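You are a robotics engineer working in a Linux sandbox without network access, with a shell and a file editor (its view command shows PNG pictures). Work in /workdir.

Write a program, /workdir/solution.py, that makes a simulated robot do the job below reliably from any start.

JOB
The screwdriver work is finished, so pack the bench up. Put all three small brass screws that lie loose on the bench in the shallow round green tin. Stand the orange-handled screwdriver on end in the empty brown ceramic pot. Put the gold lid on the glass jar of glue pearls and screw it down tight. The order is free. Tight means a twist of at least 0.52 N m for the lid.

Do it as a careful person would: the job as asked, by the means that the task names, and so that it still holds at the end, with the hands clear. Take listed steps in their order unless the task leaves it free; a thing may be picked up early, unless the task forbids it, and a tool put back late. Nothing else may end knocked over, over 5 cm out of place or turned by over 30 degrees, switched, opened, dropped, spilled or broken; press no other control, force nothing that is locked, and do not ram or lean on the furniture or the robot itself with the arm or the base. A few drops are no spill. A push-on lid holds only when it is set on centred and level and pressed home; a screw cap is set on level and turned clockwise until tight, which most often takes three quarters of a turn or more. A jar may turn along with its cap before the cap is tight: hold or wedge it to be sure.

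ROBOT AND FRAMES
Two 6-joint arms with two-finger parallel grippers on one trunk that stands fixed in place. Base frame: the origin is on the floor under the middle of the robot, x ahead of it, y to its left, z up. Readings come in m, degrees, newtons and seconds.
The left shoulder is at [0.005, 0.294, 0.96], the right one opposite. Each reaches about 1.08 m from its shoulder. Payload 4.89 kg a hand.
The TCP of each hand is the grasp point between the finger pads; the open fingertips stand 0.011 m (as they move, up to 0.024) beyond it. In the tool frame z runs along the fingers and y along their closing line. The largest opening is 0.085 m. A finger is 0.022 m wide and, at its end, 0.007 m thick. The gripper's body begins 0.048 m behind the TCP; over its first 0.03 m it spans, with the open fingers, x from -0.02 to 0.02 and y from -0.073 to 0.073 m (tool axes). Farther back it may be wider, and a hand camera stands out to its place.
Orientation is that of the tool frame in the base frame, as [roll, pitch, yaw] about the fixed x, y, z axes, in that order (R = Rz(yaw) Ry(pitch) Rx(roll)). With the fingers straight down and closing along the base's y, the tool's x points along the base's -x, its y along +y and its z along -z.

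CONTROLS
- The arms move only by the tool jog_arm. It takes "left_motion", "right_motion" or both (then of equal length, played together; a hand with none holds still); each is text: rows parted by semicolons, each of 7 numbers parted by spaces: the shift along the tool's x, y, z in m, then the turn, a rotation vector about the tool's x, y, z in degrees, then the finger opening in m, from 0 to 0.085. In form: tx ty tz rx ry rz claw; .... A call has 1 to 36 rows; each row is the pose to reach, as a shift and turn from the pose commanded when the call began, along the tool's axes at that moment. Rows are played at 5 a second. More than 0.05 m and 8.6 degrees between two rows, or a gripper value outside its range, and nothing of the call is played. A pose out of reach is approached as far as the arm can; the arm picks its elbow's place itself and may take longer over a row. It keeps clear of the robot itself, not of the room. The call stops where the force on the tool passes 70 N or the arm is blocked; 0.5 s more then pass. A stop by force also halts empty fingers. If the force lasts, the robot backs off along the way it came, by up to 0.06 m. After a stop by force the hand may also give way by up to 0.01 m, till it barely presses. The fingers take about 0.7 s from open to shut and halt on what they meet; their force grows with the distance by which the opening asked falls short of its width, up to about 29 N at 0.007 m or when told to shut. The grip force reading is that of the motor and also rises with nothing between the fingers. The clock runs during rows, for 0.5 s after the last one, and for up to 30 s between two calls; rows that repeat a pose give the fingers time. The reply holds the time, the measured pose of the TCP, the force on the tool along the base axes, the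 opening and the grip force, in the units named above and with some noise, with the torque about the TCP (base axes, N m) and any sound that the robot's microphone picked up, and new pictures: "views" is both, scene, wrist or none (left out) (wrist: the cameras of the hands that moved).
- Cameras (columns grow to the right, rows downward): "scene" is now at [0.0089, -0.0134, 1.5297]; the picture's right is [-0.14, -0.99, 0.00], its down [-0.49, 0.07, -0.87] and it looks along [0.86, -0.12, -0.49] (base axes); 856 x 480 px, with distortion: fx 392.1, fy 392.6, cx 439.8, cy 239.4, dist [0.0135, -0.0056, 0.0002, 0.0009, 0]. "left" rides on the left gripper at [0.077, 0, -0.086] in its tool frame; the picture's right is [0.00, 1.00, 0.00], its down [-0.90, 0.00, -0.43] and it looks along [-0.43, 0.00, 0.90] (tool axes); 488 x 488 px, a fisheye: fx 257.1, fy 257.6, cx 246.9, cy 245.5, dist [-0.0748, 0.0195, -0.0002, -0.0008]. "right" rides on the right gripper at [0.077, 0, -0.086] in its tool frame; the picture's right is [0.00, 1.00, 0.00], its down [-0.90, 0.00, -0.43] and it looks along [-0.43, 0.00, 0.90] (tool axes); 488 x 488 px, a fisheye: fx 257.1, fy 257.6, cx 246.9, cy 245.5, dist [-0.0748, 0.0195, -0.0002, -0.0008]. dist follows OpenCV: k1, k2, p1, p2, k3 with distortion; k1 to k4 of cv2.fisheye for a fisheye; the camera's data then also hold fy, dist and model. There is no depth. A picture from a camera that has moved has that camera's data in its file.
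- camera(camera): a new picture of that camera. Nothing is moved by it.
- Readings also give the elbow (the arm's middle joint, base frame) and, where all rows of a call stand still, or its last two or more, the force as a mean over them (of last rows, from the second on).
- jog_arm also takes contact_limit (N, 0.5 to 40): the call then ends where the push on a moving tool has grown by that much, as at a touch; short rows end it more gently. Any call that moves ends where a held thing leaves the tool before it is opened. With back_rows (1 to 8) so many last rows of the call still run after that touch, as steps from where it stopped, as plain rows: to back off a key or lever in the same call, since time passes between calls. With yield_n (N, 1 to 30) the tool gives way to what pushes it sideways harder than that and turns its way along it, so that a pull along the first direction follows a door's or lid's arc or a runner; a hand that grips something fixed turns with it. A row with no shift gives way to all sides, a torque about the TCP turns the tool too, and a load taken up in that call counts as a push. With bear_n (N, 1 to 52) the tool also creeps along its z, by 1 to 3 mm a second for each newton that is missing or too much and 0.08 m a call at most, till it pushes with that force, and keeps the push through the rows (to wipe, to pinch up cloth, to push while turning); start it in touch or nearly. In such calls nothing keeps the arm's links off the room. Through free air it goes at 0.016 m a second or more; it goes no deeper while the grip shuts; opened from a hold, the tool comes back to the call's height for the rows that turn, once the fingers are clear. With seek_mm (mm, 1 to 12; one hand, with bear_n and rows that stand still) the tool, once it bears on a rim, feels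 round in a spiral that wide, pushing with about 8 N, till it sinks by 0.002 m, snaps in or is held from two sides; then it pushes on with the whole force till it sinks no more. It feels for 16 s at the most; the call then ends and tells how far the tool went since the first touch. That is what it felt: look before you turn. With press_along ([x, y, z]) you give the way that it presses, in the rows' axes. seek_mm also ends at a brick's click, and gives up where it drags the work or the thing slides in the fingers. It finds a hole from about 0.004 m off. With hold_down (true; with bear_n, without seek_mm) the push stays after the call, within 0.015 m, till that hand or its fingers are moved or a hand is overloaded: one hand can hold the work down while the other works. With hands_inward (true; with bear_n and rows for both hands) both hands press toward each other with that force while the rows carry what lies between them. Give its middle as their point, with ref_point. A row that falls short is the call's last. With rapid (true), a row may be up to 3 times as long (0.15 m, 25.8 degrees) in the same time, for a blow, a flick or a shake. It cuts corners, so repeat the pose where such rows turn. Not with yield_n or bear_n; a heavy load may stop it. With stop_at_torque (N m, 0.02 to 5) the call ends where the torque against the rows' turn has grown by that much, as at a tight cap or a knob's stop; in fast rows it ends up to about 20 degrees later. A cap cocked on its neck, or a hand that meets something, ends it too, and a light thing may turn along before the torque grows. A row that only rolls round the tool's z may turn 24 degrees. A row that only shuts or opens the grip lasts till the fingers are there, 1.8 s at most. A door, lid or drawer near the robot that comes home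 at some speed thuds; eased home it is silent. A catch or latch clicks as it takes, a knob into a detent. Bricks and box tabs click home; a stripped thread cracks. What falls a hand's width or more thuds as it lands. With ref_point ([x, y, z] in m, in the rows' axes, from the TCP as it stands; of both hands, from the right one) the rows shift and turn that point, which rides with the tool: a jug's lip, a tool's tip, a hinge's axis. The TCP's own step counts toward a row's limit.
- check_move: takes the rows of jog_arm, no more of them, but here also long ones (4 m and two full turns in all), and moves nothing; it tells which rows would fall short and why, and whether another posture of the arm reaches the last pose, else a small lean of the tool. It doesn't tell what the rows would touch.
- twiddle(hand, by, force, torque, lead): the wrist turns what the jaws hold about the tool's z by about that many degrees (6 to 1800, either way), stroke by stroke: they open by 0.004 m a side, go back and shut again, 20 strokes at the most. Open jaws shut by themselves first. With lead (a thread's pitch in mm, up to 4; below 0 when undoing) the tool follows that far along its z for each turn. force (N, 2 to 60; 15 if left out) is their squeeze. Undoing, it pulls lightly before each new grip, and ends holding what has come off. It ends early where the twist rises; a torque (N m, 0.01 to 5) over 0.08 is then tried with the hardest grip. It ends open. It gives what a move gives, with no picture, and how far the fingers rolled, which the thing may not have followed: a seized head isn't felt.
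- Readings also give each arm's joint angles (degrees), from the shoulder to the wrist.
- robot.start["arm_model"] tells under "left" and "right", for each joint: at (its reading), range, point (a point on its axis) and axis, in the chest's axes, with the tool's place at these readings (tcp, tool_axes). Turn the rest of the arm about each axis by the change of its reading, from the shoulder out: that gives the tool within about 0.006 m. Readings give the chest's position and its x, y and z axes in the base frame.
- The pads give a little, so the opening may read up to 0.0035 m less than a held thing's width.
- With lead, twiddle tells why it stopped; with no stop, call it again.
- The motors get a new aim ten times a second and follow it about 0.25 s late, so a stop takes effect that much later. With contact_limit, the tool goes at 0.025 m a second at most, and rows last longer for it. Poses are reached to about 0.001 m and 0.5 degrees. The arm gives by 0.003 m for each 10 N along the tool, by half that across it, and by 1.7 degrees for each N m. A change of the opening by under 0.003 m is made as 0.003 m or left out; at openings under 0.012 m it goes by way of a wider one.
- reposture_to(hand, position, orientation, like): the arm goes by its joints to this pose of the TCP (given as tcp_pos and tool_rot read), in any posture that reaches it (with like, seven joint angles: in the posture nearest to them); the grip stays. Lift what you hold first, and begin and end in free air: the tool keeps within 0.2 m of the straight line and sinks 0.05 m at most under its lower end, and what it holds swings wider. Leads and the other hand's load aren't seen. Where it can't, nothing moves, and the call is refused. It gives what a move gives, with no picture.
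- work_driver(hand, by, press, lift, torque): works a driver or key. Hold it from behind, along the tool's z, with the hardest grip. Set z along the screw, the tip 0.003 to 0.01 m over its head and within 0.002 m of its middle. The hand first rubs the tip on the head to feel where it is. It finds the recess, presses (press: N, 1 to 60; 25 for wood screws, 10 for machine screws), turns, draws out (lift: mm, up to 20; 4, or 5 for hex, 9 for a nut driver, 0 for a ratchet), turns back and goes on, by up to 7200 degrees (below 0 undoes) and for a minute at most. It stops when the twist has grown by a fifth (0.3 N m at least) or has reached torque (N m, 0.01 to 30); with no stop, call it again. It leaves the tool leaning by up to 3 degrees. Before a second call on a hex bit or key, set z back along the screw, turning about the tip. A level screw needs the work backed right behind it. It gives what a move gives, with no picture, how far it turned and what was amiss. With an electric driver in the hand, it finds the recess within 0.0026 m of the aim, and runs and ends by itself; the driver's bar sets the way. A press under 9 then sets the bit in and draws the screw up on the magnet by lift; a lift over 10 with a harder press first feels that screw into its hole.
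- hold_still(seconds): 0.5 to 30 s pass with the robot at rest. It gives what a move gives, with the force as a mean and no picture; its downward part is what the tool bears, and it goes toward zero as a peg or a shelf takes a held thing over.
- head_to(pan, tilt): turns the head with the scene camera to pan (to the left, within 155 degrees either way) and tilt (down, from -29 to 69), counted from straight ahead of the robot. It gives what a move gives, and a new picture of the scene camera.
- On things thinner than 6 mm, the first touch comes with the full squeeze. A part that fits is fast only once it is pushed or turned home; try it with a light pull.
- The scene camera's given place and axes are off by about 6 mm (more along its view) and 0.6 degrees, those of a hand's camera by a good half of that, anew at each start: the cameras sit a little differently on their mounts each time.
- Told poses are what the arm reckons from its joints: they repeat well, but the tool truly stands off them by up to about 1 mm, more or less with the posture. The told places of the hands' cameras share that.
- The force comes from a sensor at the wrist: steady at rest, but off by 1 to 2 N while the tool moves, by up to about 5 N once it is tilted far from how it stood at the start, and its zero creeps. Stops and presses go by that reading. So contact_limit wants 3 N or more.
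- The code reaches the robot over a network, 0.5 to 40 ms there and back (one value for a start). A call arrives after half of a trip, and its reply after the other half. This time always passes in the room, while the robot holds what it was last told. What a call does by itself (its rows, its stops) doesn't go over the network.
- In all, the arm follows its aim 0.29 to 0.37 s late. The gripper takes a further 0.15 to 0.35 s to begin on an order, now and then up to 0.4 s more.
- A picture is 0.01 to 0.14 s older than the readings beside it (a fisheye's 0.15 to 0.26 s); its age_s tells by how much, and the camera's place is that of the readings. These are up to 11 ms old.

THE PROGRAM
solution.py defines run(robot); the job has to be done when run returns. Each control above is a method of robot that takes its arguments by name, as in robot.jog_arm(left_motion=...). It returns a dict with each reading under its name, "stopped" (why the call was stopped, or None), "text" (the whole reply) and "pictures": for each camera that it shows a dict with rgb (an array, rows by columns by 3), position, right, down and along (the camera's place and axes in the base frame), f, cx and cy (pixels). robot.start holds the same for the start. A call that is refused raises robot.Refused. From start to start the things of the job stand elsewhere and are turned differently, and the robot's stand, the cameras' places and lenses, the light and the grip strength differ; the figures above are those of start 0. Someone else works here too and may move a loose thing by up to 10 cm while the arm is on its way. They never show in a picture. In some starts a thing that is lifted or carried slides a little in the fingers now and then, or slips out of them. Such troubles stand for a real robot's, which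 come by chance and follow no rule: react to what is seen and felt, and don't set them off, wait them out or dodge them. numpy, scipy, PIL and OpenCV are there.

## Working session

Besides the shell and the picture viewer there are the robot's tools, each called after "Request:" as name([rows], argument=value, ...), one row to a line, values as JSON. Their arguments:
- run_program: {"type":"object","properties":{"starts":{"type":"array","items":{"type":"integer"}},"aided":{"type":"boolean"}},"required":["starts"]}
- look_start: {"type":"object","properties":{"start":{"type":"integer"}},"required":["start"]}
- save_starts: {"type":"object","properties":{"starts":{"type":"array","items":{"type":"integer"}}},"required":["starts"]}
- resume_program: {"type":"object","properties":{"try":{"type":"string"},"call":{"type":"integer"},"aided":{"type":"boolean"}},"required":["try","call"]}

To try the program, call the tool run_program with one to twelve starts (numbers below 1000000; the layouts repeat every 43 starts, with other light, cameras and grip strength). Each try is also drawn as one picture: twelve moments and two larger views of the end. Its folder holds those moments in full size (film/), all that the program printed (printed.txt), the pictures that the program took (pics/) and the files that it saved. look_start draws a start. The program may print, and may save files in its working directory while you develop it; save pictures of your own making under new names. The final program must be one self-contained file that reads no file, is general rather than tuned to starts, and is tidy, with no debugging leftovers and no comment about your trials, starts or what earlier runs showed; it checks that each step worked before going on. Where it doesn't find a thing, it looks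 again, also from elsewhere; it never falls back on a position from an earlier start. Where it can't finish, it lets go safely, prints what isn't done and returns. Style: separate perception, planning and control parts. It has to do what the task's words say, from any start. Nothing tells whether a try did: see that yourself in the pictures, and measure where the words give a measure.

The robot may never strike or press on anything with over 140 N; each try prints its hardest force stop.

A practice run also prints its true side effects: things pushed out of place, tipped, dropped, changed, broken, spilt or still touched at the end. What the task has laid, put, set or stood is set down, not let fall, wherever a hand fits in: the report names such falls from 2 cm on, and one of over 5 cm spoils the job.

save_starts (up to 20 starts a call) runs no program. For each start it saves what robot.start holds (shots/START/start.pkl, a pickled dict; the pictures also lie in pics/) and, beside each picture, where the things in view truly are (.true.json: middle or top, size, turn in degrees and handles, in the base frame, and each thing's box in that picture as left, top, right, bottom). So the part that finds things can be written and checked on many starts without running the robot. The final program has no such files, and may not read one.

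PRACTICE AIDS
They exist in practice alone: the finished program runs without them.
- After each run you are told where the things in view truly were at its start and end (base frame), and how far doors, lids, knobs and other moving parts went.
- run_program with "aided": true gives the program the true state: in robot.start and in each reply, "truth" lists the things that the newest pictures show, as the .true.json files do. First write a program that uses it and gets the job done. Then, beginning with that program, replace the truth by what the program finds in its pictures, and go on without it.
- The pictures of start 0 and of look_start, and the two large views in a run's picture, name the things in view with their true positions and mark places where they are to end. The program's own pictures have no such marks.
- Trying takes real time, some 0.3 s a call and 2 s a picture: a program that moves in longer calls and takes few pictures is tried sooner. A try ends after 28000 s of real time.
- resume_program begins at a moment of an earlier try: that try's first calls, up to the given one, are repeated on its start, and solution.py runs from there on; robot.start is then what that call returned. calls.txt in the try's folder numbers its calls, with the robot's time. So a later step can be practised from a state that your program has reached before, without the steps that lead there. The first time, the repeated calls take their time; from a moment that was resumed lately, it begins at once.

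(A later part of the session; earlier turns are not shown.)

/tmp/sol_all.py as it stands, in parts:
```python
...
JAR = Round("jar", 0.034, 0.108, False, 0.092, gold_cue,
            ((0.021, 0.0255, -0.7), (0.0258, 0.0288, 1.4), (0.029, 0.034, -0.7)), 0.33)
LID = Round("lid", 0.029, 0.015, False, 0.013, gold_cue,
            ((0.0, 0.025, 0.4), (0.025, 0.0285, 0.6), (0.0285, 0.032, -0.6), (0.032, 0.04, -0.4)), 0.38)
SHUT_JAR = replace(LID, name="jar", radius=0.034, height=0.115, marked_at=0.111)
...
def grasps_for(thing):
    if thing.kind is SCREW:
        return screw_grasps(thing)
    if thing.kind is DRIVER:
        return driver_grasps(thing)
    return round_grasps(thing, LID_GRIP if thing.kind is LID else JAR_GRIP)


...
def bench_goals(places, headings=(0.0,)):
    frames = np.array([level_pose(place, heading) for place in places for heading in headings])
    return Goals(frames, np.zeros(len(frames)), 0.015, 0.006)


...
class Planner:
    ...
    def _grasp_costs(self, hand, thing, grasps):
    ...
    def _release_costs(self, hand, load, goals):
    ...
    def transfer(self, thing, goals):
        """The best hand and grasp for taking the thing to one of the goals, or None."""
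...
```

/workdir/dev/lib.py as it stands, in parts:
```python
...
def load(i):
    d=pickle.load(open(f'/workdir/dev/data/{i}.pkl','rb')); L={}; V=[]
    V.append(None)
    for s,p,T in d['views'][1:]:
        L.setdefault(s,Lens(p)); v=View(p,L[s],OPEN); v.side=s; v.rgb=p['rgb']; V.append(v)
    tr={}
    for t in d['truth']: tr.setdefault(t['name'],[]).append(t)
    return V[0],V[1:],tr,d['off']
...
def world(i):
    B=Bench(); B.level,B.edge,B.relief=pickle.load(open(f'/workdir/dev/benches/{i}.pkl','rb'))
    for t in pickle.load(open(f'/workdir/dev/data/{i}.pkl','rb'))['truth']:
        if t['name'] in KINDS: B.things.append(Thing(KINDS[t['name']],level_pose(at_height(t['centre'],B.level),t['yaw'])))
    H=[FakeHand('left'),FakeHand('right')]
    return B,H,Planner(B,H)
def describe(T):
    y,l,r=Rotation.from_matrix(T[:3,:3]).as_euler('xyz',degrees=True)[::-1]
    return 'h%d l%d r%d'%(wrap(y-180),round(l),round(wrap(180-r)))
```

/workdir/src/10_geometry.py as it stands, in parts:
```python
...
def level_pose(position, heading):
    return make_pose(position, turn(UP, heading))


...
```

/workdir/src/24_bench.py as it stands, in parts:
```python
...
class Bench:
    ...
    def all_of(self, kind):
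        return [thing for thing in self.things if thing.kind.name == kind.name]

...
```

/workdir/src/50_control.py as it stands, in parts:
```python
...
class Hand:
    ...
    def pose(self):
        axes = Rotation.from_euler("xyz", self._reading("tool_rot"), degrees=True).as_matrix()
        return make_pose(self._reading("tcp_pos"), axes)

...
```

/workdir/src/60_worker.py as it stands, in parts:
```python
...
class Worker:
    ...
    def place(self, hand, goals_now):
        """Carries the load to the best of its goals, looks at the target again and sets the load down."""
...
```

```bash
cd /workdir && cat dev/tr.sh; grep -n "move jar\|seal_jar\|transfer\|capping\|pick\|!!\|->" runs/022_start3/trace.txt | cut -c1-170 | sed -n 1,140p | tail -90
```

```text
#!/bin/bash
# tr.sh run first_call last_call
awk -v a=$2 -v b=$3 '{ if (match($0,/^    [0-9]+ /)) n=$1+0; if (n>=a && n<=b) print }' /workdir/runs/$1/trace.txt | grep -v ' cpu [0-9]*$' | sed 's/stopped in row/STOP/; s/the force on the tool changed.*/touch/; s/; the commanded.*//' | cut -c1-${4:-170}
187:  -> [[0.6, -0.5, -0.12], [0.07, 0.09, -0.01]]
190:  -> [[0.4, -0.45, -0.38], [0.06, 0.06, -0.02]]
194:  -> [[1.15, 0.02, 4.18], [0.08, 0.16, -0.01]]
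197:  -> [[0.6, -0.27, -2.22], [0.05, 0.1, -0.01]]
201:capping jar cpu 54
202:  -> right (0.7921 0.1477 0.0503 h-120 l-80 r0) t100/90 cost 0.0
211:  -> jar (0.7974 0.1511 h0) fit 0.77
219:  -> jar (0.7982 0.1502 h0) fit 0.67
246:  -> 0.78
254:pick jar cpu 57
255:transfer jar cpu 57
256:  -> None
257:!! pick no hand can take the jar where it belongs 
258:pick jar cpu 58
259:transfer jar cpu 58
260:  -> left (0.7982 0.1502 0.0844 h-70 l0 r0) o0.085 cost 0.2
264:  -> jar (0.7981 0.1503 h0) fit 0.55 err (2 1) z0.054 yaw+165 tilt0
265:transfer jar cpu 58
266:  -> left (0.7981 0.1503 0.0844 h-70 l0 r0) o0.085 cost 0.0
276:pick jar cpu 59
277:transfer jar cpu 59
278:  -> None
279:!! pick no hand can take the jar where it belongs 
280:!! seal_jar no hand can take the jar where it belongs 
303:  -> level 0.9344 edge 0.670
313:seal_jar cpu 106
314:pick jar cpu 106
315:transfer jar cpu 106
316:  -> None
317:!! pick no hand can take the jar where it belongs 
318:pick jar cpu 106
319:transfer jar cpu 106
320:  -> right (0.7670 0.0000 0.0844 h40 l0 r0) o0.085 cost 0.3
324:  -> jar (0.7667 -0.0005 h0) fit 0.76 err (1 -1) z0.054 yaw+165 tilt0
325:transfer jar cpu 107
326:  -> right (0.7667 -0.0005 0.0844 h40 l0 r0) o0.085 cost 0.0
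336:pick jar cpu 108
337:transfer jar cpu 108
338:  -> None
339:!! pick no hand can take the jar where it belongs 
340:!! seal_jar no hand can take the jar where it belongs 
364:  -> level 0.9344 edge 0.672
374:seal_jar cpu 154
375:pick jar cpu 154
376:transfer jar cpu 154
377:  -> None
378:!! pick no hand can take the jar where it belongs 
379:pick jar cpu 155
380:transfer jar cpu 155
381:  -> left (0.7397 0.0309 0.0844 h-70 l0 r0) o0.085 cost 0.3
385:  -> jar (0.7414 0.0313 h0) fit 0.42 err (1 2) z0.054 yaw+165 tilt0
386:transfer jar cpu 155
387:  -> left (0.7414 0.0313 0.0844 h-70 l0 r0) o0.085 cost 0.0
397:pick jar cpu 156
398:transfer jar cpu 156
399:  -> None
400:!! pick no hand can take the jar where it belongs 
401:!! seal_jar no hand can take the jar where it belongs 
424:  -> level 0.9344 edge 0.684
434:seal_jar cpu 209
435:pick jar cpu 209
436:transfer jar cpu 209
437:  -> None
438:!! pick no hand can take the jar where it belongs 
439:pick jar cpu 209
440:transfer jar cpu 209
441:  -> left (0.7420 0.0294 0.0844 h-70 l0 r0) o0.085 cost 0.3
445:  -> jar (0.7443 0.0297 h0) fit 0.68 err (2 2) z0.054 yaw+165 tilt0
446:transfer jar cpu 210
447:  -> left (0.7443 0.0297 0.0844 h-70 l0 r0) o0.085 cost 0.0
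457:pick jar cpu 211
458:transfer jar cpu 211
459:  -> None
460:!! pick no hand can take the jar where it belongs 
461:!! seal_jar no hand can take the jar where it belongs 
484:  -> level 0.9344 edge 0.668
495:pick screwdriver cpu 258
496:transfer screwdriver cpu 258
497:  -> left (0.7508 0.2647 0.0273 h-102 l-25 r0) o0.055 cost 0.3
501:  -> screwdriver (0.7525 0.2630 h-103) fit 0.77 err (2 5) z0.015 yaw-1 tilt0
502:transfer screwdriver cpu 263
503:  -> left (0.7528 0.2642 0.0273 h-103 l-25 r0) o0.055 cost 0.0
514:  -> pot (0.8710 0.0108 h0) fit 0.68 err (2 3) z0.042 yaw-108 tilt0
524:seal_jar cpu 264
525:pick jar cpu 264
526:transfer jar cpu 264
527:  -> left (0.7537 0.0308 0.0844 h-10 l6 r0) o0.085 cost 1.5
531:  -> jar (0.7552 0.0308 h0) fit 0.48 err (2 1) z0.054 yaw+165 tilt0
532:transfer jar cpu 265
533:  -> left (0.7552 0.0308 0.0844 h-10 l6 r0) o0.085 cost 1.2
```

```bash
cd /workdir && grep -n "pick jar" -A4 runs/022_start3/trace.txt | sed -n 1,24p | cut -c1-170; sed -n 20,36p runs/022_start3/trace.txt | cut -c1-170; cat > /tmp/q1.py <<'E'
exec(open('/workdir/dev/lib.py').read())
import matplotlib
d=pickle.load(open('/workdir/runs/022_start3/log.pkl','rb'))
B,H,P=world(3)
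jar=B.all_of(JAR)[0]; home=jar.place.copy(); print(home)
B.things.remove(B.all_of(LID)[0])
for kind in (JAR,SHUT_JAR):
    jar.kind=kind; jar.frame=level_pose([0.7982,0.1502,B.level],0)
    r=P.transfer(jar,bench_goals([home])); print(kind.height, r and (r[0].side,describe(r[1].pose),r[1].cost))
    jar.frame=level_pose(home,0)
    r=P.transfer(jar,bench_goals([np.array([0.7982,0.1502,B.level])])); print(' out', r and (r[0].side,describe(r[1].pose),r[1].cost))
E
OMP_NUM_THREADS=1 python3 /tmp/q1.py
```

```text
140:pick jar cpu 53
141-transfer jar cpu 53
142-  -> left (0.9263 0.3108 0.0844 h-10 l6 r0) o0.085 cost 1.5
143-    70 213s l jog 21  (0.9202 0.3122 0.1432 h-10 l6 r0) w0.0853 [0.7, 0.2, -0.7] g0 Tz 0.01 
144-    71 camera left pic 19
--
254:pick jar cpu 57
255-transfer jar cpu 57
256-  -> None
257-!! pick no hand can take the jar where it belongs 
258:pick jar cpu 58
259-transfer jar cpu 58
260-  -> left (0.7982 0.1502 0.0844 h-70 l0 r0) o0.085 cost 0.2
261-    165 428s l jog 21  (0.7976 0.1495 0.1435 h-70 l0 r0) w0.0848 [0.8, -0.7, 0.0] g0 Tz -0.01 
262-    166 camera left pic 24
--
276:pick jar cpu 59
277-transfer jar cpu 59
278-  -> None
279-!! pick no hand can take the jar where it belongs 
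280-!! seal_jar no hand can take the jar where it belongs 
--
314:pick jar cpu 106
315-transfer jar cpu 106
    19 50s r jog 23  (0.7485 -0.0310 0.1843 h30 l0 r0) w0.0853 [0.1, 0.2, 0.6] g0 Tz -0.01 
    20 camera right pic 8
    21 56s r jog 23  (0.4185 -0.6175 0.3194 h0 l0 r0) w0.0853 [-0.3, 0.6, 0.3] g0 Tz 0.0 
find_things cpu 6
  -> level 0.9344 edge 0.668
     tin (0.8881 -0.2981 h0) fit 0.82 err (0 -0) z0.010 yaw-132 tilt0
     pot (0.8700 0.0090 h0) fit 1.01 err (1 1) z0.042 yaw-108 tilt0
     jar (0.9263 0.3108 h0) fit 0.68 err (3 3) z0.054 yaw+163 tilt0
     lid (0.8216 0.2514 h0) fit 0.62 err (2 1) z0.007 yaw+90 tilt0
     screwdriver (0.7345 0.1850 h-101) fit 0.55 err (0 5) z0.015 yaw-1 tilt0
     screw (0.7820 -0.3070 h-129) fit 0.82 err (-1 -2) z0.005 yaw-2 tilt0
     screw (0.7415 0.0305 h16) fit 0.80 err (1 2) z0.005 yaw+0 tilt0
     screw (0.7780 -0.3765 h59) fit 0.77 err (2 2) z0.005 yaw-1 tilt0
     screw (0.9660 -0.5960 h-85) fit 0.52 err (190 -218) z0.005 yaw-145 tilt0
     screw (0.9730 0.2935 h-164) fit 0.37 err (233 265) z0.005 yaw+180 tilt0
pack_screws cpu 30
inspect tin cpu 30Traceback (most recent call last):
  File "/tmp/q1.py", line 2, in <module>
    import matplotlib
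ModuleNotFoundError: No module named 'matplotlib'
```

```bash
cd /workdir && sed -i '/import matplotlib/d' /tmp/q1.py && cat >> /tmp/q1.py <<'E'
B.relief=d['relief']; B.level=d['level']; home[2]=B.level
for kind in (JAR,SHUT_JAR):
    jar.kind=kind; jar.frame=level_pose([0.7982,0.1502,B.level],0)
    r=P.transfer(jar,bench_goals([home])); print(kind.height, r and (r[0].side,describe(r[1].pose),r[1].cost))
    g=grasps_for(jar)
    for h in H:
        c=P._grasp_costs(h,jar,g); o=np.argsort(c)
        print(h.side,[(k,describe(g.pose[n]),round(float(c[n]),1),round(float(P._release_costs(h,g[n].load(jar),bench_goals([home]))[1].min()),1)) for k,n in enumerate(o[:200]) if np.isfinite(P._release_costs(h,g[n].load(jar),bench_goals([home]))[1].min())][:8])
E
OMP_NUM_THREADS=1 python3 /tmp/q1.py
```

```text
[0.923      0.308      0.93454642]
0.108 ('left', 'h-29 l6 r0', np.float64(1.4559561520882005))
 out ('left', 'h-10 l6 r0', np.float64(1.16908149139019))
0.115 ('left', 'h-29 l6 r0', np.float64(1.4559561520882005))
 out ('left', 'h-10 l6 r0', np.float64(1.16908149139019))
0.108 ('left', 'h-29 l6 r0', np.float64(1.4486432508625446))
left [(39, 'h-29 l6 r0', 0.8, 0.7), (41, 'h-19 l6 r0', 0.8, 0.4), (42, 'h-10 l6 r0', 0.8, 0.3), (43, 'h0 l6 r0', 0.8, 0.3), (59, 'h10 l6 r0', 0.8, 0.5), (64, 'h20 l6 r0', 0.9, 0.8), (73, 'h-160 l-6 r0', 1.0, 0.8), (98, 'h150 l-6 r0', 1.4, 0.7)]
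right []
0.115 ('left', 'h-29 l6 r0', np.float64(1.4486432508625446))
left [(39, 'h-29 l6 r0', 0.8, 0.7), (41, 'h-19 l6 r0', 0.8, 0.4), (42, 'h-10 l6 r0', 0.8, 0.3), (43, 'h0 l6 r0', 0.8, 0.3), (59, 'h10 l6 r0', 0.8, 0.5), (64, 'h20 l6 r0', 0.9, 0.8), (73, 'h-160 l-6 r0', 1.0, 0.8), (98, 'h150 l-6 r0', 1.4, 0.7)]
right []
```

```bash
cd /workdir && cat dev/pics.py; grep -v ' cpu [0-9]*$' runs/022_start5/trace.txt | sed -n 20,62p | cut -c1-190
```

```text
import sys,pickle,cv2,numpy as np
run=sys.argv[1]; cols=int(sys.argv[2]); L=pickle.load(open(f'/workdir/runs/{run}/log.pkl','rb'))['log']; ims=[]
for a in sys.argv[3:]:
    k,*crop=a.split(':'); n,side,r,_=L[int(k)]; im=r['pictures'][side]['rgb'][...,::-1].copy()
    if crop:
        x,y,h=map(int,crop[0].split(',')); im=cv2.resize(im[max(y-h,0):y+h,max(x-h,0):x+h],(488,488),interpolation=cv2.INTER_CUBIC)
    cv2.putText(im,k,(5,20),0,0.6,(0,255,255),2); ims.append(im)
while len(ims)%cols: ims.append(ims[0]*0)
cv2.imwrite('/workdir/dev/v.png',np.vstack([np.hstack(ims[i:i+cols]) for i in range(0,len(ims),cols)]))
    20 camera right pic 8
    21 55s r jog 23  (0.4157 -0.6152 0.3189 h0 l0 r0) w0.0853 [1.3, 0.4, 0.3] g0 Tz 0.0 
  -> level 0.9347 edge 0.622
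     tin (0.7700 -0.4839 h0) fit 0.87 err (-1 -1) z0.010 yaw-100 tilt0
     pot (0.8249 -0.0956 h0) fit 1.04 err (-0 -2) z0.042 yaw-23 tilt0
     jar (0.8020 0.0276 h0) fit 0.70 err (-0 -1) z0.054 yaw-53 tilt0
     lid (0.7710 0.1987 h0) fit 0.72 err (1 -1) z0.007 yaw+90 tilt0
     screwdriver (0.6755 0.0630 h67) fit 0.63 err (1 0) z0.015 yaw-1 tilt0
     screw (0.7515 -0.2670 h174) fit 0.82 err (-2 -1) z0.005 yaw-2 tilt0
     screw (0.6585 -0.2675 h176) fit 0.80 err (-2 -0) z0.005 yaw-2 tilt0
     screw (0.6275 0.0095 h80) fit 0.45 err (-33 276) z0.005 yaw-97 tilt0
     screw (0.9425 -0.2680 h74) fit 0.44 err (189 -2) z0.005 yaw-103 tilt0
     screw (0.9140 -0.6470 h-78) fit 0.44 err (161 -381) z0.005 yaw+105 tilt0
    22 88s r jog 17  (0.7826 -0.4077 0.1128 h80 l0 r0) w0.0853 [0.3, 0.3, 0.2] g0 Tz 0.02 
    23 camera right pic 9
  -> tin (0.7699 -0.4839 h0) fit 0.93 err (-1 -1) z0.010 yaw-100 tilt0
  TIN count 0 area 0 pic 9
  -> right (0.7425 -0.2661 0.0233 h-5 l0 r0) o0.028 cost 0.4
    24 94s r jog 19  (0.7422 -0.2669 0.0832 h-5 l0 r0) w0.0281 [0.2, -0.1, 0.2] g0 Tz 0.03 
    25 camera right pic 10
  -> screw (0.7515 -0.2670 h176) fit 0.95 err (-2 -1) z0.005 yaw-1 tilt0
  -> right (0.7425 -0.2664 0.0233 h-4 l0 r0) o0.028 cost 0.0
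    26 98s r jog 4  (0.7425 -0.2660 0.0835 h-4 l0 r0) w0.0281 [0.5, -0.5, 0.3] g0 Tz 0.02 
    27 103s r jog 23 c (0.7428 -0.2663 0.0237 h-4 l0 r0) w0.0281 [0.7, 0.0, 1.1] g0 Tz 0.03 stopped in row 22 (right hand): the force on the tool changed by as much as was asked; the command
    28 104s r jog 2  (0.7428 -0.2663 0.0237 h-4 l0 r0) w0.0281 [0.6, -0.2, 0.7] g0 Tz 0.03 
    29 106s r jog 3  (0.7427 -0.2662 0.0239 h-4 l0 r0) w0.0000 [-0.3, -0.4, 2.0] g28 Tz 0.02 
    30 108s r jog 3  (0.7427 -0.2662 0.0239 h-4 l0 r0) w0.0281 [0.3, -0.2, 0.1] g0 Tz 0.01 
    31 110s r jog 5  (0.7428 -0.2664 0.0833 h-4 l0 r0) w0.0281 [0.3, 0.2, 0.3] g0 Tz 0.01 
!! pick the fingers shut to 0.0000 m, which is not the screw 
!! pack_screws the fingers shut to 0.0000 m, which is not the screw 
    32 115s r jog 20  (0.4165 -0.6172 0.3177 h0 l0 r0) w0.0281 [0.1, -0.1, 0.1] g0 Tz 0.0 
    33 119s l jog 16  (0.7667 0.3813 0.1837 h-30 l0 r0) w0.0853 [-0.4, 0.2, 0.0] g0 Tz -0.01 
    34 camera left pic 11
    35 123s l jog 15  (0.8530 0.2473 0.1840 h-110 l0 r0) w0.0853 [-0.4, 0.0, -0.1] g0 Tz -0.01 
    36 camera left pic 12
    37 129s l jog 22  (0.7729 0.2265 0.1843 h20 l0 r0) w0.0853 [0.0, 0.9, -0.2] g0 Tz -0.01 
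    38 camera left pic 13
    39 134s l jog 17  (0.8599 0.1440 0.1699 h110 l-12 r0) w0.0853 [-0.2, 0.3, 0.2] g0 Tz -0.03 
    40 camera left pic 14
    41 139s l jog 22  (0.4146 0.6144 0.3189 h0 l0 r0) w0.0853 [0.2, -0.4, -0.1] g0 Tz -0.01 
    42 144s r jog 15  (0.7671 -0.4324 0.1833 h30 l0 r0) w0.0848 [0.7, 0.2, 0.2] g0 Tz 0.01 
    43 camera right pic 15
    44 148s r jog 15  (0.8526 -0.3069 0.1845 h110 l0 r0) w0.0848 [0.1, -0.3, -0.5] g0 Tz 0.02 
```

```bash
cd /workdir && grep -v ' cpu [0-9]*$' runs/022_start5/trace.txt | grep -n "screw\|camera" | grep -v "camera.*pic \(1[1-9]\|2[89]\|3[0-6]\)$" | sed -n 18,70p | cut -c1-150; dev/tr.sh 022_start5 105 118
```

```text
40:  -> screw (0.7515 -0.2670 h176) fit 0.95 err (-2 -1) z0.005 yaw-1 tilt0
48:!! pick the fingers shut to 0.0000 m, which is not the screw 
49:!! pack_screws the fingers shut to 0.0000 m, which is not the screw 
76:     screwdriver (0.6750 0.0620 h67) fit 0.57 err (1 -1) z0.015 yaw-0 tilt0
77:     screw (0.6730 -0.3225 h-137) fit 0.82 err (-2 -0) z0.002 yaw+4 tilt132
78:     screw (0.6610 -0.2675 h176) fit 0.80 err (1 -0) z0.005 yaw-2 tilt0
79:     screw (0.9135 -0.6495 h102) fit 0.41 err (238 -327) z0.002 yaw-116 tilt132
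80:     screw (0.9430 -0.2655 h-111) fit 0.34 err (268 57) z0.002 yaw+31 tilt132
81:     screw (0.7975 -0.5250 h-141) fit 0.31 err (122 -203) z0.002 yaw+1 tilt132
83:    54 camera right pic 20
88:    56 camera right pic 21
89:  -> screw (0.6730 -0.3230 h-136) fit 0.97 err (-2 -1) z0.002 yaw+6 tilt132
97:    63 camera right pic 22
98:  LOAD screw pic 22 true-expected in tool mm [-3. -1.  1.] tilt 129
105:    69 camera right pic 23
110:    71 camera right pic 24
111:  -> screw (0.6595 -0.2675 h177) fit 0.90 err (-1 -0) z0.005 yaw-0 tilt0
119:    78 camera right pic 25
120:  LOAD screw pic 25 true-expected in tool mm [-1. -0. -1.] tilt 1
127:    84 camera right pic 26
132:    86 camera right pic 27
133:!! relocate the screw does not show where it was expected {'screw': [([0.763, -0.498, 0.944], 9), ([0.782, -0.47, 0.943], 80)], 'tin': [([0.771, -
134:!! pick the screw does not show where it was expected 
135:!! pack_screws the screw does not show where it was expected 
162:     screwdriver (0.6765 0.0635 h67) fit 0.63 err (2 1) z0.015 yaw-1 tilt0
163:     screw (0.9430 -0.2650 h70) fit 0.47 err (161 205) z0.008 yaw-135 tilt80
164:     screw (1.0510 -0.6480 h-88) fit 0.38 err (269 -178) z0.008 yaw+66 tilt80
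165:     screw (0.7425 0.0615 h60) fit 0.34 err (-40 532) z0.008 yaw-145 tilt80
166:     screw (1.1330 -0.2380 h92) fit 0.34 err (351 232) z0.008 yaw-114 tilt80
167:     screw (1.1285 -0.6205 h-29) fit 0.34 err (347 -151) z0.008 yaw+125 tilt80
169:    109 camera right pic 37
174:    111 camera right pic 38
175:  -> screw (0.9425 -0.2655 h75) fit 0.73 err (-1 -1) z0.005 yaw+2 tilt0
183:!! pick the fingers shut to 0.0000 m, which is not the screw 
184:!! pack_screws the fingers shut to 0.0000 m, which is not the screw 
187:    120 camera left pic 39
189:    122 camera left pic 40
191:    124 camera left pic 41
193:    126 camera left pic 42
196:    129 camera right pic 43
198:    131 camera right pic 44
200:    133 camera right pic 45
202:    135 camera right pic 46
204:    137 camera right pic 47
211:     screwdriver (0.6750 0.0625 h67) fit 0.57 err (1 -0) z0.015 yaw-0 tilt0
212:     screw (0.9140 -0.6485 h102) fit 0.47 err (151 -150) z0.009 yaw+41 tilt9
213:     screw (1.0655 -0.6640 h-7) fit 0.37 err (284 -194) z0.008 yaw+146 tilt80
214:     screw (0.9435 -0.2675 h72) fit 0.35 err (161 202) z0.008 yaw-134 tilt80
215:     screw (1.1340 -0.2390 h95) fit 0.31 err (352 231) z0.008 yaw-111 tilt80
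216:     screw (0.9140 -0.6040 h-71) fit 0.31 err (151 -106) z0.009 yaw-133 tilt9
218:    140 camera right pic 48
224:    143 camera right pic 49
225:!! relocate the screw does not show where it was expected {'screw': [([0.763, -0.498, 0.944], 9)], 'tin': [([0.771, -0.483, 0.945], 0)], 'screwdri
    105 340s r jog 23  (0.7767 -0.0815 0.1841 h30 l0 r0) w0.0853 [0.3, -0.1, -0.4] g0 Tz 0.02 
    106 camera right pic 36
    107 345s r jog 22  (0.4186 -0.6171 0.3200 h0 l0 r0) w0.0853 [0.4, 0.5, -0.7] g0 Tz 0.04 
  -> level 0.9347 edge 0.632
     tin (0.7700 -0.4839 h0) fit 0.84 err (-1 -1) z0.010 yaw-100 tilt0
     pot (0.8248 -0.0952 h0) fit 1.02 err (-0 -1) z0.042 yaw-23 tilt0
     jar (0.8019 0.0271 h0) fit 0.70 err (-0 -2) z0.054 yaw-53 tilt0
     lid (0.7710 0.1988 h0) fit 0.69 err (1 -1) z0.007 yaw+90 tilt0
     screwdriver (0.6765 0.0635 h67) fit 0.63 err (2 1) z0.015 yaw-1 tilt0
     screw (0.9430 -0.2650 h70) fit 0.47 err (161 205) z0.008 yaw-135 tilt80
     screw (1.0510 -0.6480 h-88) fit 0.38 err (269 -178) z0.008 yaw+66 tilt80
     screw (0.7425 0.0615 h60) fit 0.34 err (-40 532) z0.008 yaw-145 tilt80
     screw (1.1330 -0.2380 h92) fit 0.34 err (351 232) z0.008 yaw-114 tilt80
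     screw (1.1285 -0.6205 h-29) fit 0.34 err (347 -151) z0.008 yaw+125 tilt80
    108 374s r jog 17  (0.7836 -0.4072 0.1135 h80 l0 r0) w0.0853 [0.4, 0.5, 0.1] g0 Tz 0.03 
    109 camera right pic 37
  -> tin (0.7698 -0.4838 h0) fit 0.90 err (-1 -1) z0.010 yaw-100 tilt0
  TIN count 2 area 256 pic 37
  -> right (0.9400 -0.2678 0.0263 h81 l8 r-5) o0.028 cost 8.3
    110 379s r jog 13  (0.9334 -0.2753 0.0852 h81 l8 r-5) w0.0284 [0.2, 0.3, 0.3] g0 Tz 0.02 
    111 camera right pic 38
  -> screw (0.9425 -0.2655 h75) fit 0.73 err (-1 -1) z0.005 yaw+2 tilt0
  -> right (0.9398 -0.2685 0.0263 h86 l8 r-5) o0.028 cost 8.2
    112 383s r jog 4  (0.9342 -0.2768 0.0860 h85 l8 r-5) w0.0284 [-0.5, 0.3, -0.2] g0 Tz 0.01 
    113 388s r jog 23 c (0.9397 -0.2681 0.0264 h86 l8 r-5) w0.0284 [0.1, 0.1, 0.9] g0 Tz 0.03 STOP 23 (right hand): touch
    114 390s r jog 2  (0.9397 -0.2681 0.0263 h86 l8 r-5) w0.0284 [0.6, 0.4, 2.5] g0 Tz 0.03 
    115 392s r jog 3  (0.9396 -0.2688 0.0294 h86 l8 r-5) w0.0000 [-0.3, -1.0, 7.7] g26 Tz 0.02 
    116 394s r jog 3  (0.9395 -0.2688 0.0298 h86 l8 r-5) w0.0281 [0.1, 0.2, -0.3] g0 Tz 0.01 
    117 396s r jog 5  (0.9342 -0.2768 0.0846 h86 l8 r-5) w0.0281 [0.7, 0.1, 0.0] g0 Tz 0.01 
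!! pick the fingers shut to 0.0000 m, which is not the screw 
!! pack_screws the fingers shut to 0.0000 m, which is not the screw 
    118 401s r jog 22  (0.4173 -0.6150 0.3212 h0 l0 r0) w0.0281 [0.0, 0.7, 0.2] g0 Tz 0.04 
```

```bash
cd /workdir && python3 dev/pics.py 022_start5 3 7 5 38 49 70 81
```

```text
(no output)
```

View /workdir/dev/v.png

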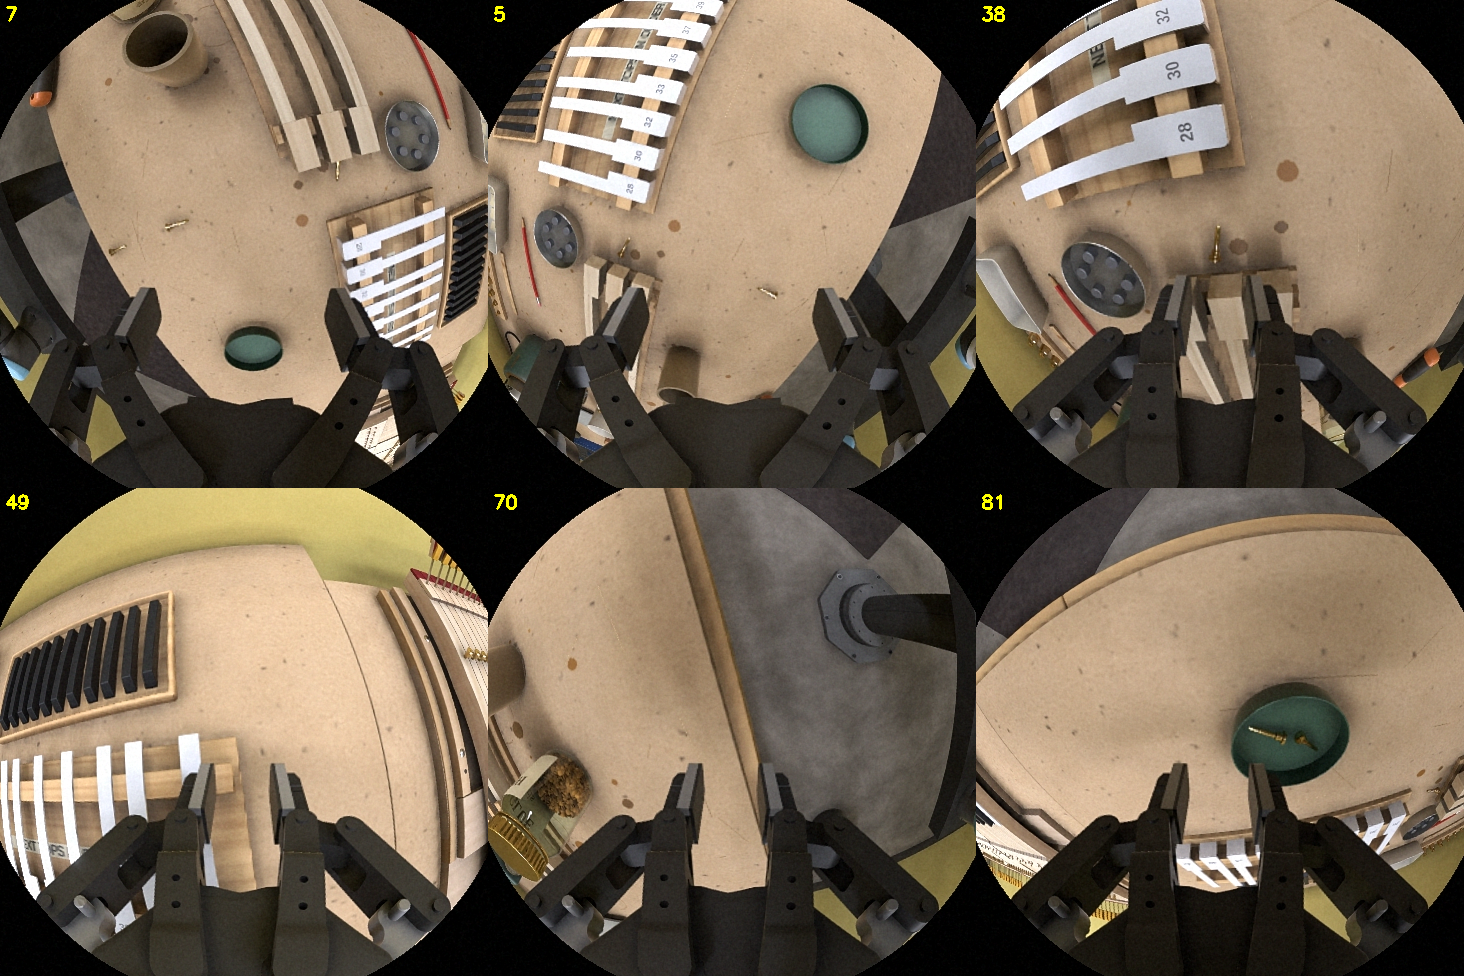

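```bash
cd /workdir && dev/tr.sh 022_start28 52 60; grep -v ' cpu [0-9]*$' runs/022_start28/trace.txt | grep "screw " | cut -c1-130 | sed -n 1,60p; python3 dev/pics.py 022_start28 3 3 16 27 38 68 79
```

```text
    52 166s r jog 9  (0.7219 -0.3948 0.1132 h-70 l0 r0) w0.0853 [0.0, 0.2, -0.1] g0 Tz 0.02 
    53 camera right pic 15
  -> tin (0.6958 -0.3219 h0) fit 0.87 err (2 -1) z0.010 yaw-150 tilt0
  TIN count 2 area 281 pic 15
  -> right (1.0278 -0.0388 0.0252 h-149 l-40 r-5) o0.036 cost 8.3
    54 172s r jog 20  (0.9993 -0.0638 0.0715 h-150 l-40 r-5) w0.0364 [-0.4, 1.2, 0.7] g0 Tz -0.04 
    55 camera right pic 16
  -> screw (1.0315 -0.0390 h72) fit 0.94 err (2 1) z0.005 yaw+1 tilt0
  -> right (1.0292 -0.0332 0.0236 h-151 l-40 r0) o0.036 cost 8.2
    56 175s r jog 4  (0.9948 -0.0520 0.0694 h-151 l-40 r0) w0.0364 [-0.7, 0.7, 0.7] g0 Tz 0.0 
    57 178s r jog 23 c (1.0204 -0.0385 0.0351 h-150 l-40 r0) w0.0364 [-0.8, 0.1, 0.3] g0 Tz 0.04 STOP 12 (right hand): touch
    58 179s r jog 3  (1.0204 -0.0385 0.0352 h-150 l-40 r0) w0.0364 [-0.8, 0.3, 0.3] g0 Tz 0.02 
    59 180s r jog 5  (0.9872 -0.0580 0.0817 h-150 l-40 r0) w0.0364 [-0.7, 0.5, 0.5] g0 Tz 0.01 
!! pick the fingers met something on their way to the screw 
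!! pack_screws the fingers met something on their way to the screw 
    60 187s r jog 30  (0.4161 -0.6134 0.3210 h0 l0 r0) w0.0364 [-0.1, 0.0, 0.1] g0 Tz -0.01 
     screw (0.8345 0.0650 h-76) fit 0.91 err (0 -1) z0.005 yaw-2 tilt0
     screw (0.8045 -0.1450 h-117) fit 0.77 err (0 -1) z0.005 yaw+1 tilt0
     screw (1.0300 -0.0380 h62) fit 0.60 err (0 2) z0.005 yaw-8 tilt0
     screw (0.9170 -0.5975 h-85) fit 0.44 err (113 -454) z0.005 yaw+34 tilt0
     screw (0.8485 0.0125 h159) fit 0.40 err (15 -53) z0.005 yaw-125 tilt0
  -> screw (0.8355 0.0635 h-76) fit 0.95 err (1 -2) z0.005 yaw-2 tilt0
  LOAD screw pic 11 true-expected in tool mm [-4.  1. -1.] tilt 2
  -> screw (0.8045 -0.1455 h-117) fit 0.96 err (0 -1) z0.005 yaw+1 tilt0
  LOAD screw pic 14 true-expected in tool mm [-1. -1. -2.] tilt 8
  -> screw (1.0315 -0.0390 h72) fit 0.94 err (2 1) z0.005 yaw+1 tilt0
!! pick the fingers met something on their way to the screw 
!! pack_screws the fingers met something on their way to the screw 
     screw (1.0290 -0.0980 h59) fit 0.63 err (3 2) z0.005 yaw-2 tilt9
     screw (0.9175 -0.5965 h-78) fit 0.41 err (214 -260) z0.009 yaw+163 tilt9
     screw (1.1345 -0.1805 h93) fit 0.38 err (109 -80) z0.005 yaw+33 tilt9
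     screw (0.6475 0.2965 h156) fit 0.32 err (-379 397) z0.005 yaw+95 tilt9
     screw (0.8485 0.0125 h159) fit 0.29 err (-178 113) z0.005 yaw+99 tilt9
!! relocate the screw does not show where it was expected {'screw': [([1.026, -0.1, 0.94], 9), ([0.704, -0.336, 0.944], 9), ([0.68
!! pick the screw does not show where it was expected 
!! pack_screws the screw does not show where it was expected 
     screw (1.0265 -0.0990 h57) fit 0.59 err (1 1) z0.005 yaw-3 tilt9
     screw (1.1285 -0.5495 h16) fit 0.40 err (103 -450) z0.005 yaw-45 tilt9
     screw (0.8485 0.0115 h161) fit 0.39 err (-178 112) z0.005 yaw+100 tilt9
     screw (1.1285 -0.5645 h-15) fit 0.32 err (103 -464) z0.005 yaw-77 tilt9
     screw (1.1355 -0.1875 h108) fit 0.30 err (110 -87) z0.005 yaw+48 tilt9
  -> screw (1.1205 -0.5560 h100) fit 0.46 err (95 -456) z0.005 yaw+39 tilt9
!! pick no hand can take the screw where it belongs 
!! pick no hand can take the screw where it belongs 
!! pack_screws no hand can take the screw where it belongs 
     screw (1.0275 -0.1000 h62) fit 0.63 err (2 0) z0.005 yaw+2 tilt9
     screw (0.9175 -0.5950 h-80) fit 0.51 err (214 -259) z0.009 yaw+161 tilt9
     screw (0.8485 0.0125 h161) fit 0.41 err (-178 113) z0.005 yaw+100 tilt9
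     screw (1.1350 -0.1820 h93) fit 0.37 err (109 -82) z0.005 yaw+33 tilt9
     screw (0.8880 -0.2550 h-81) fit 0.27 err (184 81) z0.009 yaw+159 tilt9
!! relocate the screw does not show where it was expected {'screw': [([1.026, -0.1, 0.94], 9), ([0.704, -0.336, 0.944], 9), ([0.68
!! pick the screw does not show where it was expected 
!! pack_screws the screw does not show where it was expected 
     screw (1.0275 -0.0990 h59) fit 0.67 err (2 1) z0.005 yaw-2 tilt9
     screw (0.9175 -0.5970 h-81) fit 0.43 err (214 -261) z0.009 yaw+159 tilt9
     screw (0.8480 0.0115 h164) fit 0.40 err (-178 112) z0.005 yaw+104 tilt9
     screw (1.1350 -0.1820 h98) fit 0.39 err (109 -82) z0.005 yaw+38 tilt9
     screw (0.8910 -0.2585 h-117) fit 0.28 err (187 78) z0.009 yaw+123 tilt9
  -> screw (0.8485 0.0120 h154) fit 0.52 err (161 316) z0.009 yaw-146 tilt27
!! pick the fingers shut to 0.0000 m, which is not the screw 
!! pack_screws the fingers shut to 0.0000 m, which is not the screw 
     screw (1.0285 -0.0985 h57) fit 0.61 err (2 2) z0.005 yaw-3 tilt9
     screw (0.8485 0.0120 h161) fit 0.31 err (-178 112) z0.005 yaw+100 tilt9
     screw (1.1285 -0.5115 h18) fit 0.29 err (103 -412) z0.005 yaw-43 tilt9
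     screw (0.9175 -0.5995 h102) fit 0.28 err (214 -264) z0.009 yaw-17 tilt9
     screw (0.8890 -0.2555 h-86) fit 0.23 err (185 81) z0.009 yaw+154 tilt9
  -> screw (1.0285 -0.1005 h60) fit 0.90 err (2 -0) z0.005 yaw-0 tilt9
!! pick the fingers met something on their way to the screw 
!! pack_screws the fingers met something on their way to the screw 
     screw (1.0285 -0.0985 h59) fit 0.67 err (3 2) z0.005 yaw-2 tilt9
     screw (0.8485 0.0110 h164) fit 0.42 err (-178 111) z0.005 yaw+104 tilt9
     screw (1.1285 -0.5500 h18) fit 0.35 err (103 -450) z0.005 yaw-43 tilt9
     screw (1.1285 -0.5625 h169) fit 0.31 err (103 -462) z0.005 yaw+109 tilt9
     screw (0.7440 0.1160 h74) fit 0.26 err (-282 216) z0.005 yaw+13 tilt9
!! pick no hand can take the screw where it belongs 
!! pick no hand can take the screw where it belongs 
```

View /workdir/dev/v.png

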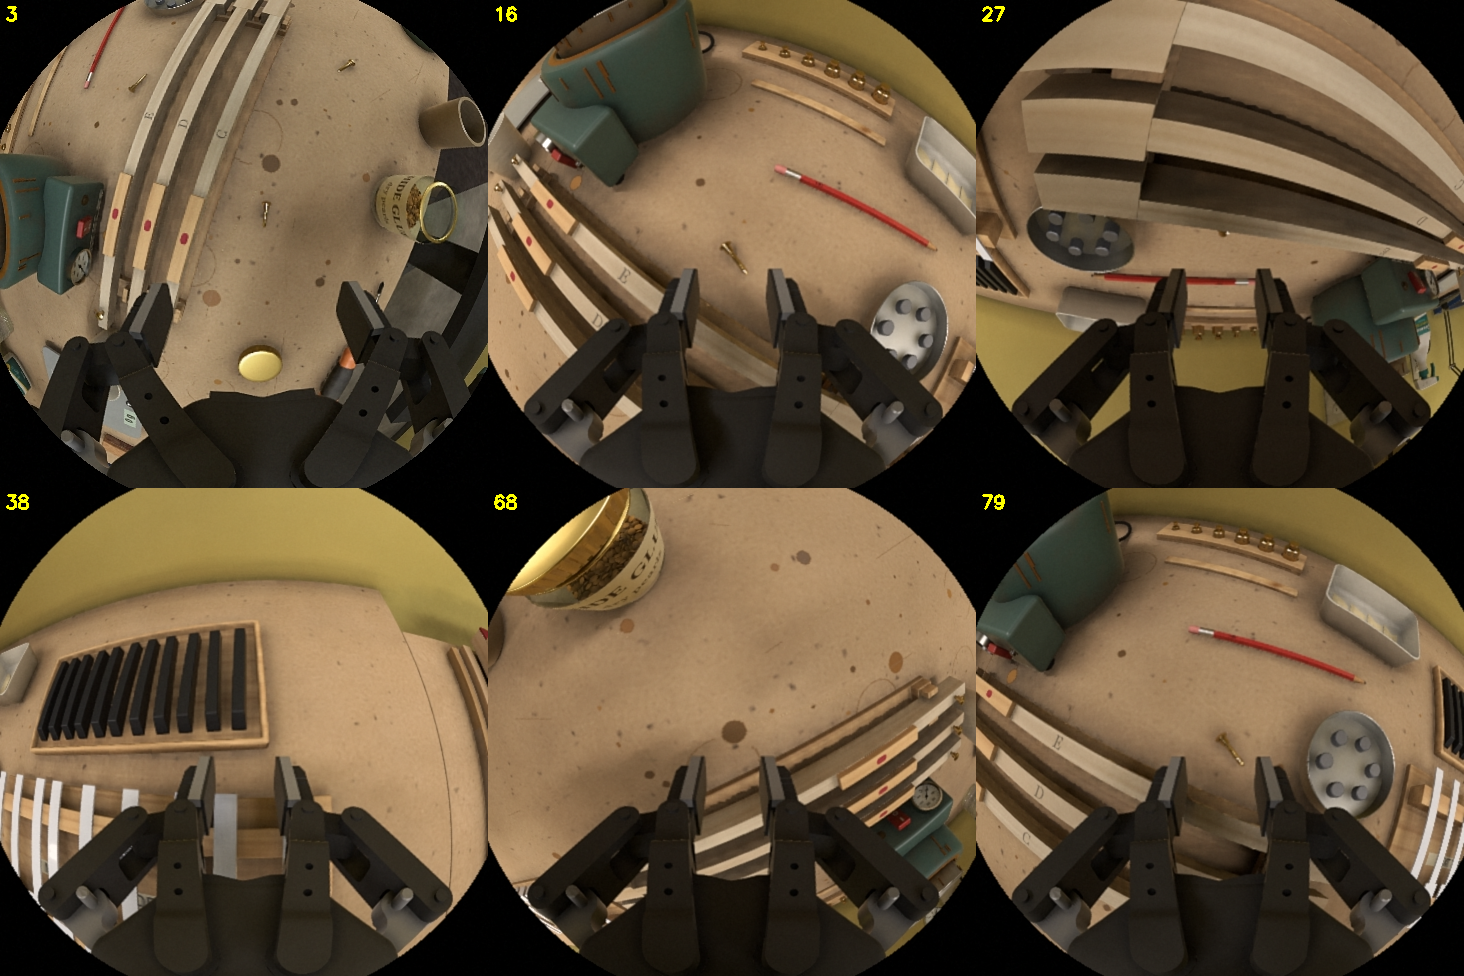

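```bash
cd /workdir && cat > /tmp/q2.py <<'E'
import pickle
for i in (5,28):
    for t in pickle.load(open(f'/workdir/dev/data/{i}.pkl','rb'))['truth']:
        print(i,{k:v for k,v in t.items() if k!='box'})
E
python3 /tmp/q2.py | cut -c1-200 | sed -n 1,22p; cat /tmp/v28.py
```

```text
5 {'name': 'green tin', 'centre': [0.771, -0.483, 0.945], 'size': [0.088, 0.088, 0.02], 'yaw': 100.0, 'tilt': 0, 'foot_top_z': [0.935, 0.955]}
5 {'name': 'cross screwdriver', 'centre': [0.674, 0.063, 0.95], 'size': [0.204, 0.034, 0.031], 'yaw': 68.0, 'tilt': 0, 'foot_top_z': [0.935, 0.966], 'handles': [[0.653, 0.011, 0.95]]}
5 {'name': 'brush jar', 'centre': [0.825, -0.094, 0.977], 'size': [0.06, 0.06, 0.085], 'yaw': 23.0, 'tilt': 0, 'foot_top_z': [0.935, 1.02]}
5 {'name': 'jar of glue pearls', 'centre': [0.802, 0.029, 0.989], 'size': [0.068, 0.068, 0.108], 'yaw': 53.0, 'tilt': 0, 'foot_top_z': [0.935, 1.043]}
5 {'name': 'lid', 'centre': [0.77, 0.2, 0.942], 'size': [0.058, 0.057, 0.015], 'yaw': -90.0, 'tilt': 0, 'foot_top_z': [0.935, 0.95]}
5 {'name': 'kitchen scale tare button', 'centre': [0.934, 0.375, 0.954], 'handles': [[0.934, 0.375, 0.956]], 'moves': 'slides', 'axis': [0.0, 0.0, -1.0], 'now': -0.0, 'shut_open': [0.0, 0.002]}
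5 {'name': 'mixing cup', 'centre': [0.97, 0.26, 0.978], 'size': [0.078, 0.076, 0.085], 'yaw': -90.0, 'tilt': 0, 'foot_top_z': [0.935, 1.02]}
5 {'name': 'kitchen scale', 'centre': [1.02, 0.43, 0.944], 'size': [0.17, 0.22, 0.018], 'yaw': -90.0, 'tilt': 0, 'foot_top_z': [0.935, 0.953]}
5 {'name': 'glue pot switch', 'centre': [1.014, 0.083, 0.982], 'handles': [[1.01, 0.083, 0.981]], 'moves': 'turns', 'axis': [0.0, 1.0, 0.0], 'pivot': [1.017, 0.083, 0.983], 'now': -14.0, 'shut_open': 
5 {'name': 'loose bare key', 'centre': [0.905, -0.023, 0.973], 'size': [0.45, 0.023, 0.037], 'yaw': -90.0, 'tilt': 0, 'foot_top_z': [0.955, 0.992]}
5 {'name': 'loose bare key', 'centre': [0.938, -0.023, 0.973], 'size': [0.45, 0.023, 0.037], 'yaw': -90.0, 'tilt': 0, 'foot_top_z': [0.955, 0.992]}
5 {'name': 'sanding block', 'centre': [0.95, 0.63, 0.95], 'size': [0.11, 0.062, 0.03], 'yaw': -10.0, 'tilt': 0, 'foot_top_z': [0.935, 0.965]}
5 {'name': 'key cradle', 'centre': [0.938, -0.035, 0.951], 'size': [0.4, 0.106, 0.032], 'yaw': -90.0, 'tilt': 0, 'foot_top_z': [0.935, 0.967]}
5 {'name': 'electric glue pot', 'centre': [1.107, 0.1, 0.997], 'size': [0.152, 0.185, 0.124], 'yaw': -90.0, 'tilt': 0, 'foot_top_z': [0.935, 1.059]}
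5 {'name': 'loose bare key', 'centre': [0.971, -0.023, 0.973], 'size': [0.45, 0.023, 0.037], 'yaw': -90.0, 'tilt': 0, 'foot_top_z': [0.955, 0.992]}
5 {'name': 'polishing rag', 'centre': [0.762, 0.695, 0.938], 'corners': [[0.873, 0.611, 0.939], [0.849, 0.805, 0.938], [0.651, 0.782, 0.938], [0.678, 0.585, 0.941]], 'top_z': 0.947, 'own_corners': [[0
5 {'name': 'glue pot liner', 'centre': [1.125, 0.1, 1.056], 'size': [0.11, 0.107, 0.143], 'yaw': -90.0, 'tilt': 0, 'foot_top_z': [0.985, 1.128]}
5 {'name': 'jacket thermometer needle', 'centre': [1.013, 0.13, 0.983], 'moves': 'turns', 'axis': [1.0, 0.0, 0.0], 'pivot': [1.014, 0.13, 0.983], 'now': 0.0, 'shut_open': [0.0, 270.0]}
5 {'name': 'spare capstan', 'centre': [0.66, -0.267, 0.94], 'size': [0.029, 0.01, 0.011], 'yaw': 178.0, 'tilt': 0, 'foot_top_z': [0.935, 0.946]}
5 {'name': 'spare capstan', 'centre': [0.753, -0.266, 0.94], 'size': [0.029, 0.01, 0.011], 'yaw': 177.0, 'tilt': 0, 'foot_top_z': [0.935, 0.946]}
5 {'name': 'white keytop', 'centre': [1.0, -0.455, 0.956], 'size': [0.023, 0.157, 0.022], 'yaw': -90.0, 'tilt': 0, 'foot_top_z': [0.945, 0.967]}
5 {'name': 'white keytop', 'centre': [1.0, -0.49, 0.956], 'size': [0.023, 0.157, 0.022], 'yaw': -90.0, 'tilt': 0, 'foot_top_z': [0.945, 0.967]}
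exec(open('/workdir/dev/lib.py').read())
rows=[]
for i,c in ((28,(1.03,-0.04)),(5,(0.944,-0.264)),(21,(0.901,-0.219))):
    sc,V,tr,off,z=loadc(i); g=Grid.around(np.array(c),0.11,0.0005); P=g.points(z+0.004)
    best=sorted(V,key=lambda v:-v.trust(np.array([*c,z]))*v.sample(np.array([[[*c,z]]]))[1][0,0])[:2]; ims=[]
    for v in best:
        ims.append(topdown(cv2.remap(v.rgb,v.pixels(P).astype('f4'),None,cv2.INTER_CUBIC)))
    B,H,Pl=world(i); rel=B.relief_at(P)
    ims.append(topdown(cv2.applyColorMap(np.clip(rel*4000,0,255).astype('u1'),cv2.COLORMAP_JET)[...,::-1]))
    for im in ims: cv2.circle(im,(220,220),36,(255,0,255),1)
    rows.append(np.hstack(ims))
    print(i,[(n,t['centre'],t.get('size'),t.get('yaw')) for n,l in tr.items() for t in l if np.hypot(t['centre'][0]-c[0],t['centre'][1]-c[1])<0.2])
save(np.vstack(rows))
```

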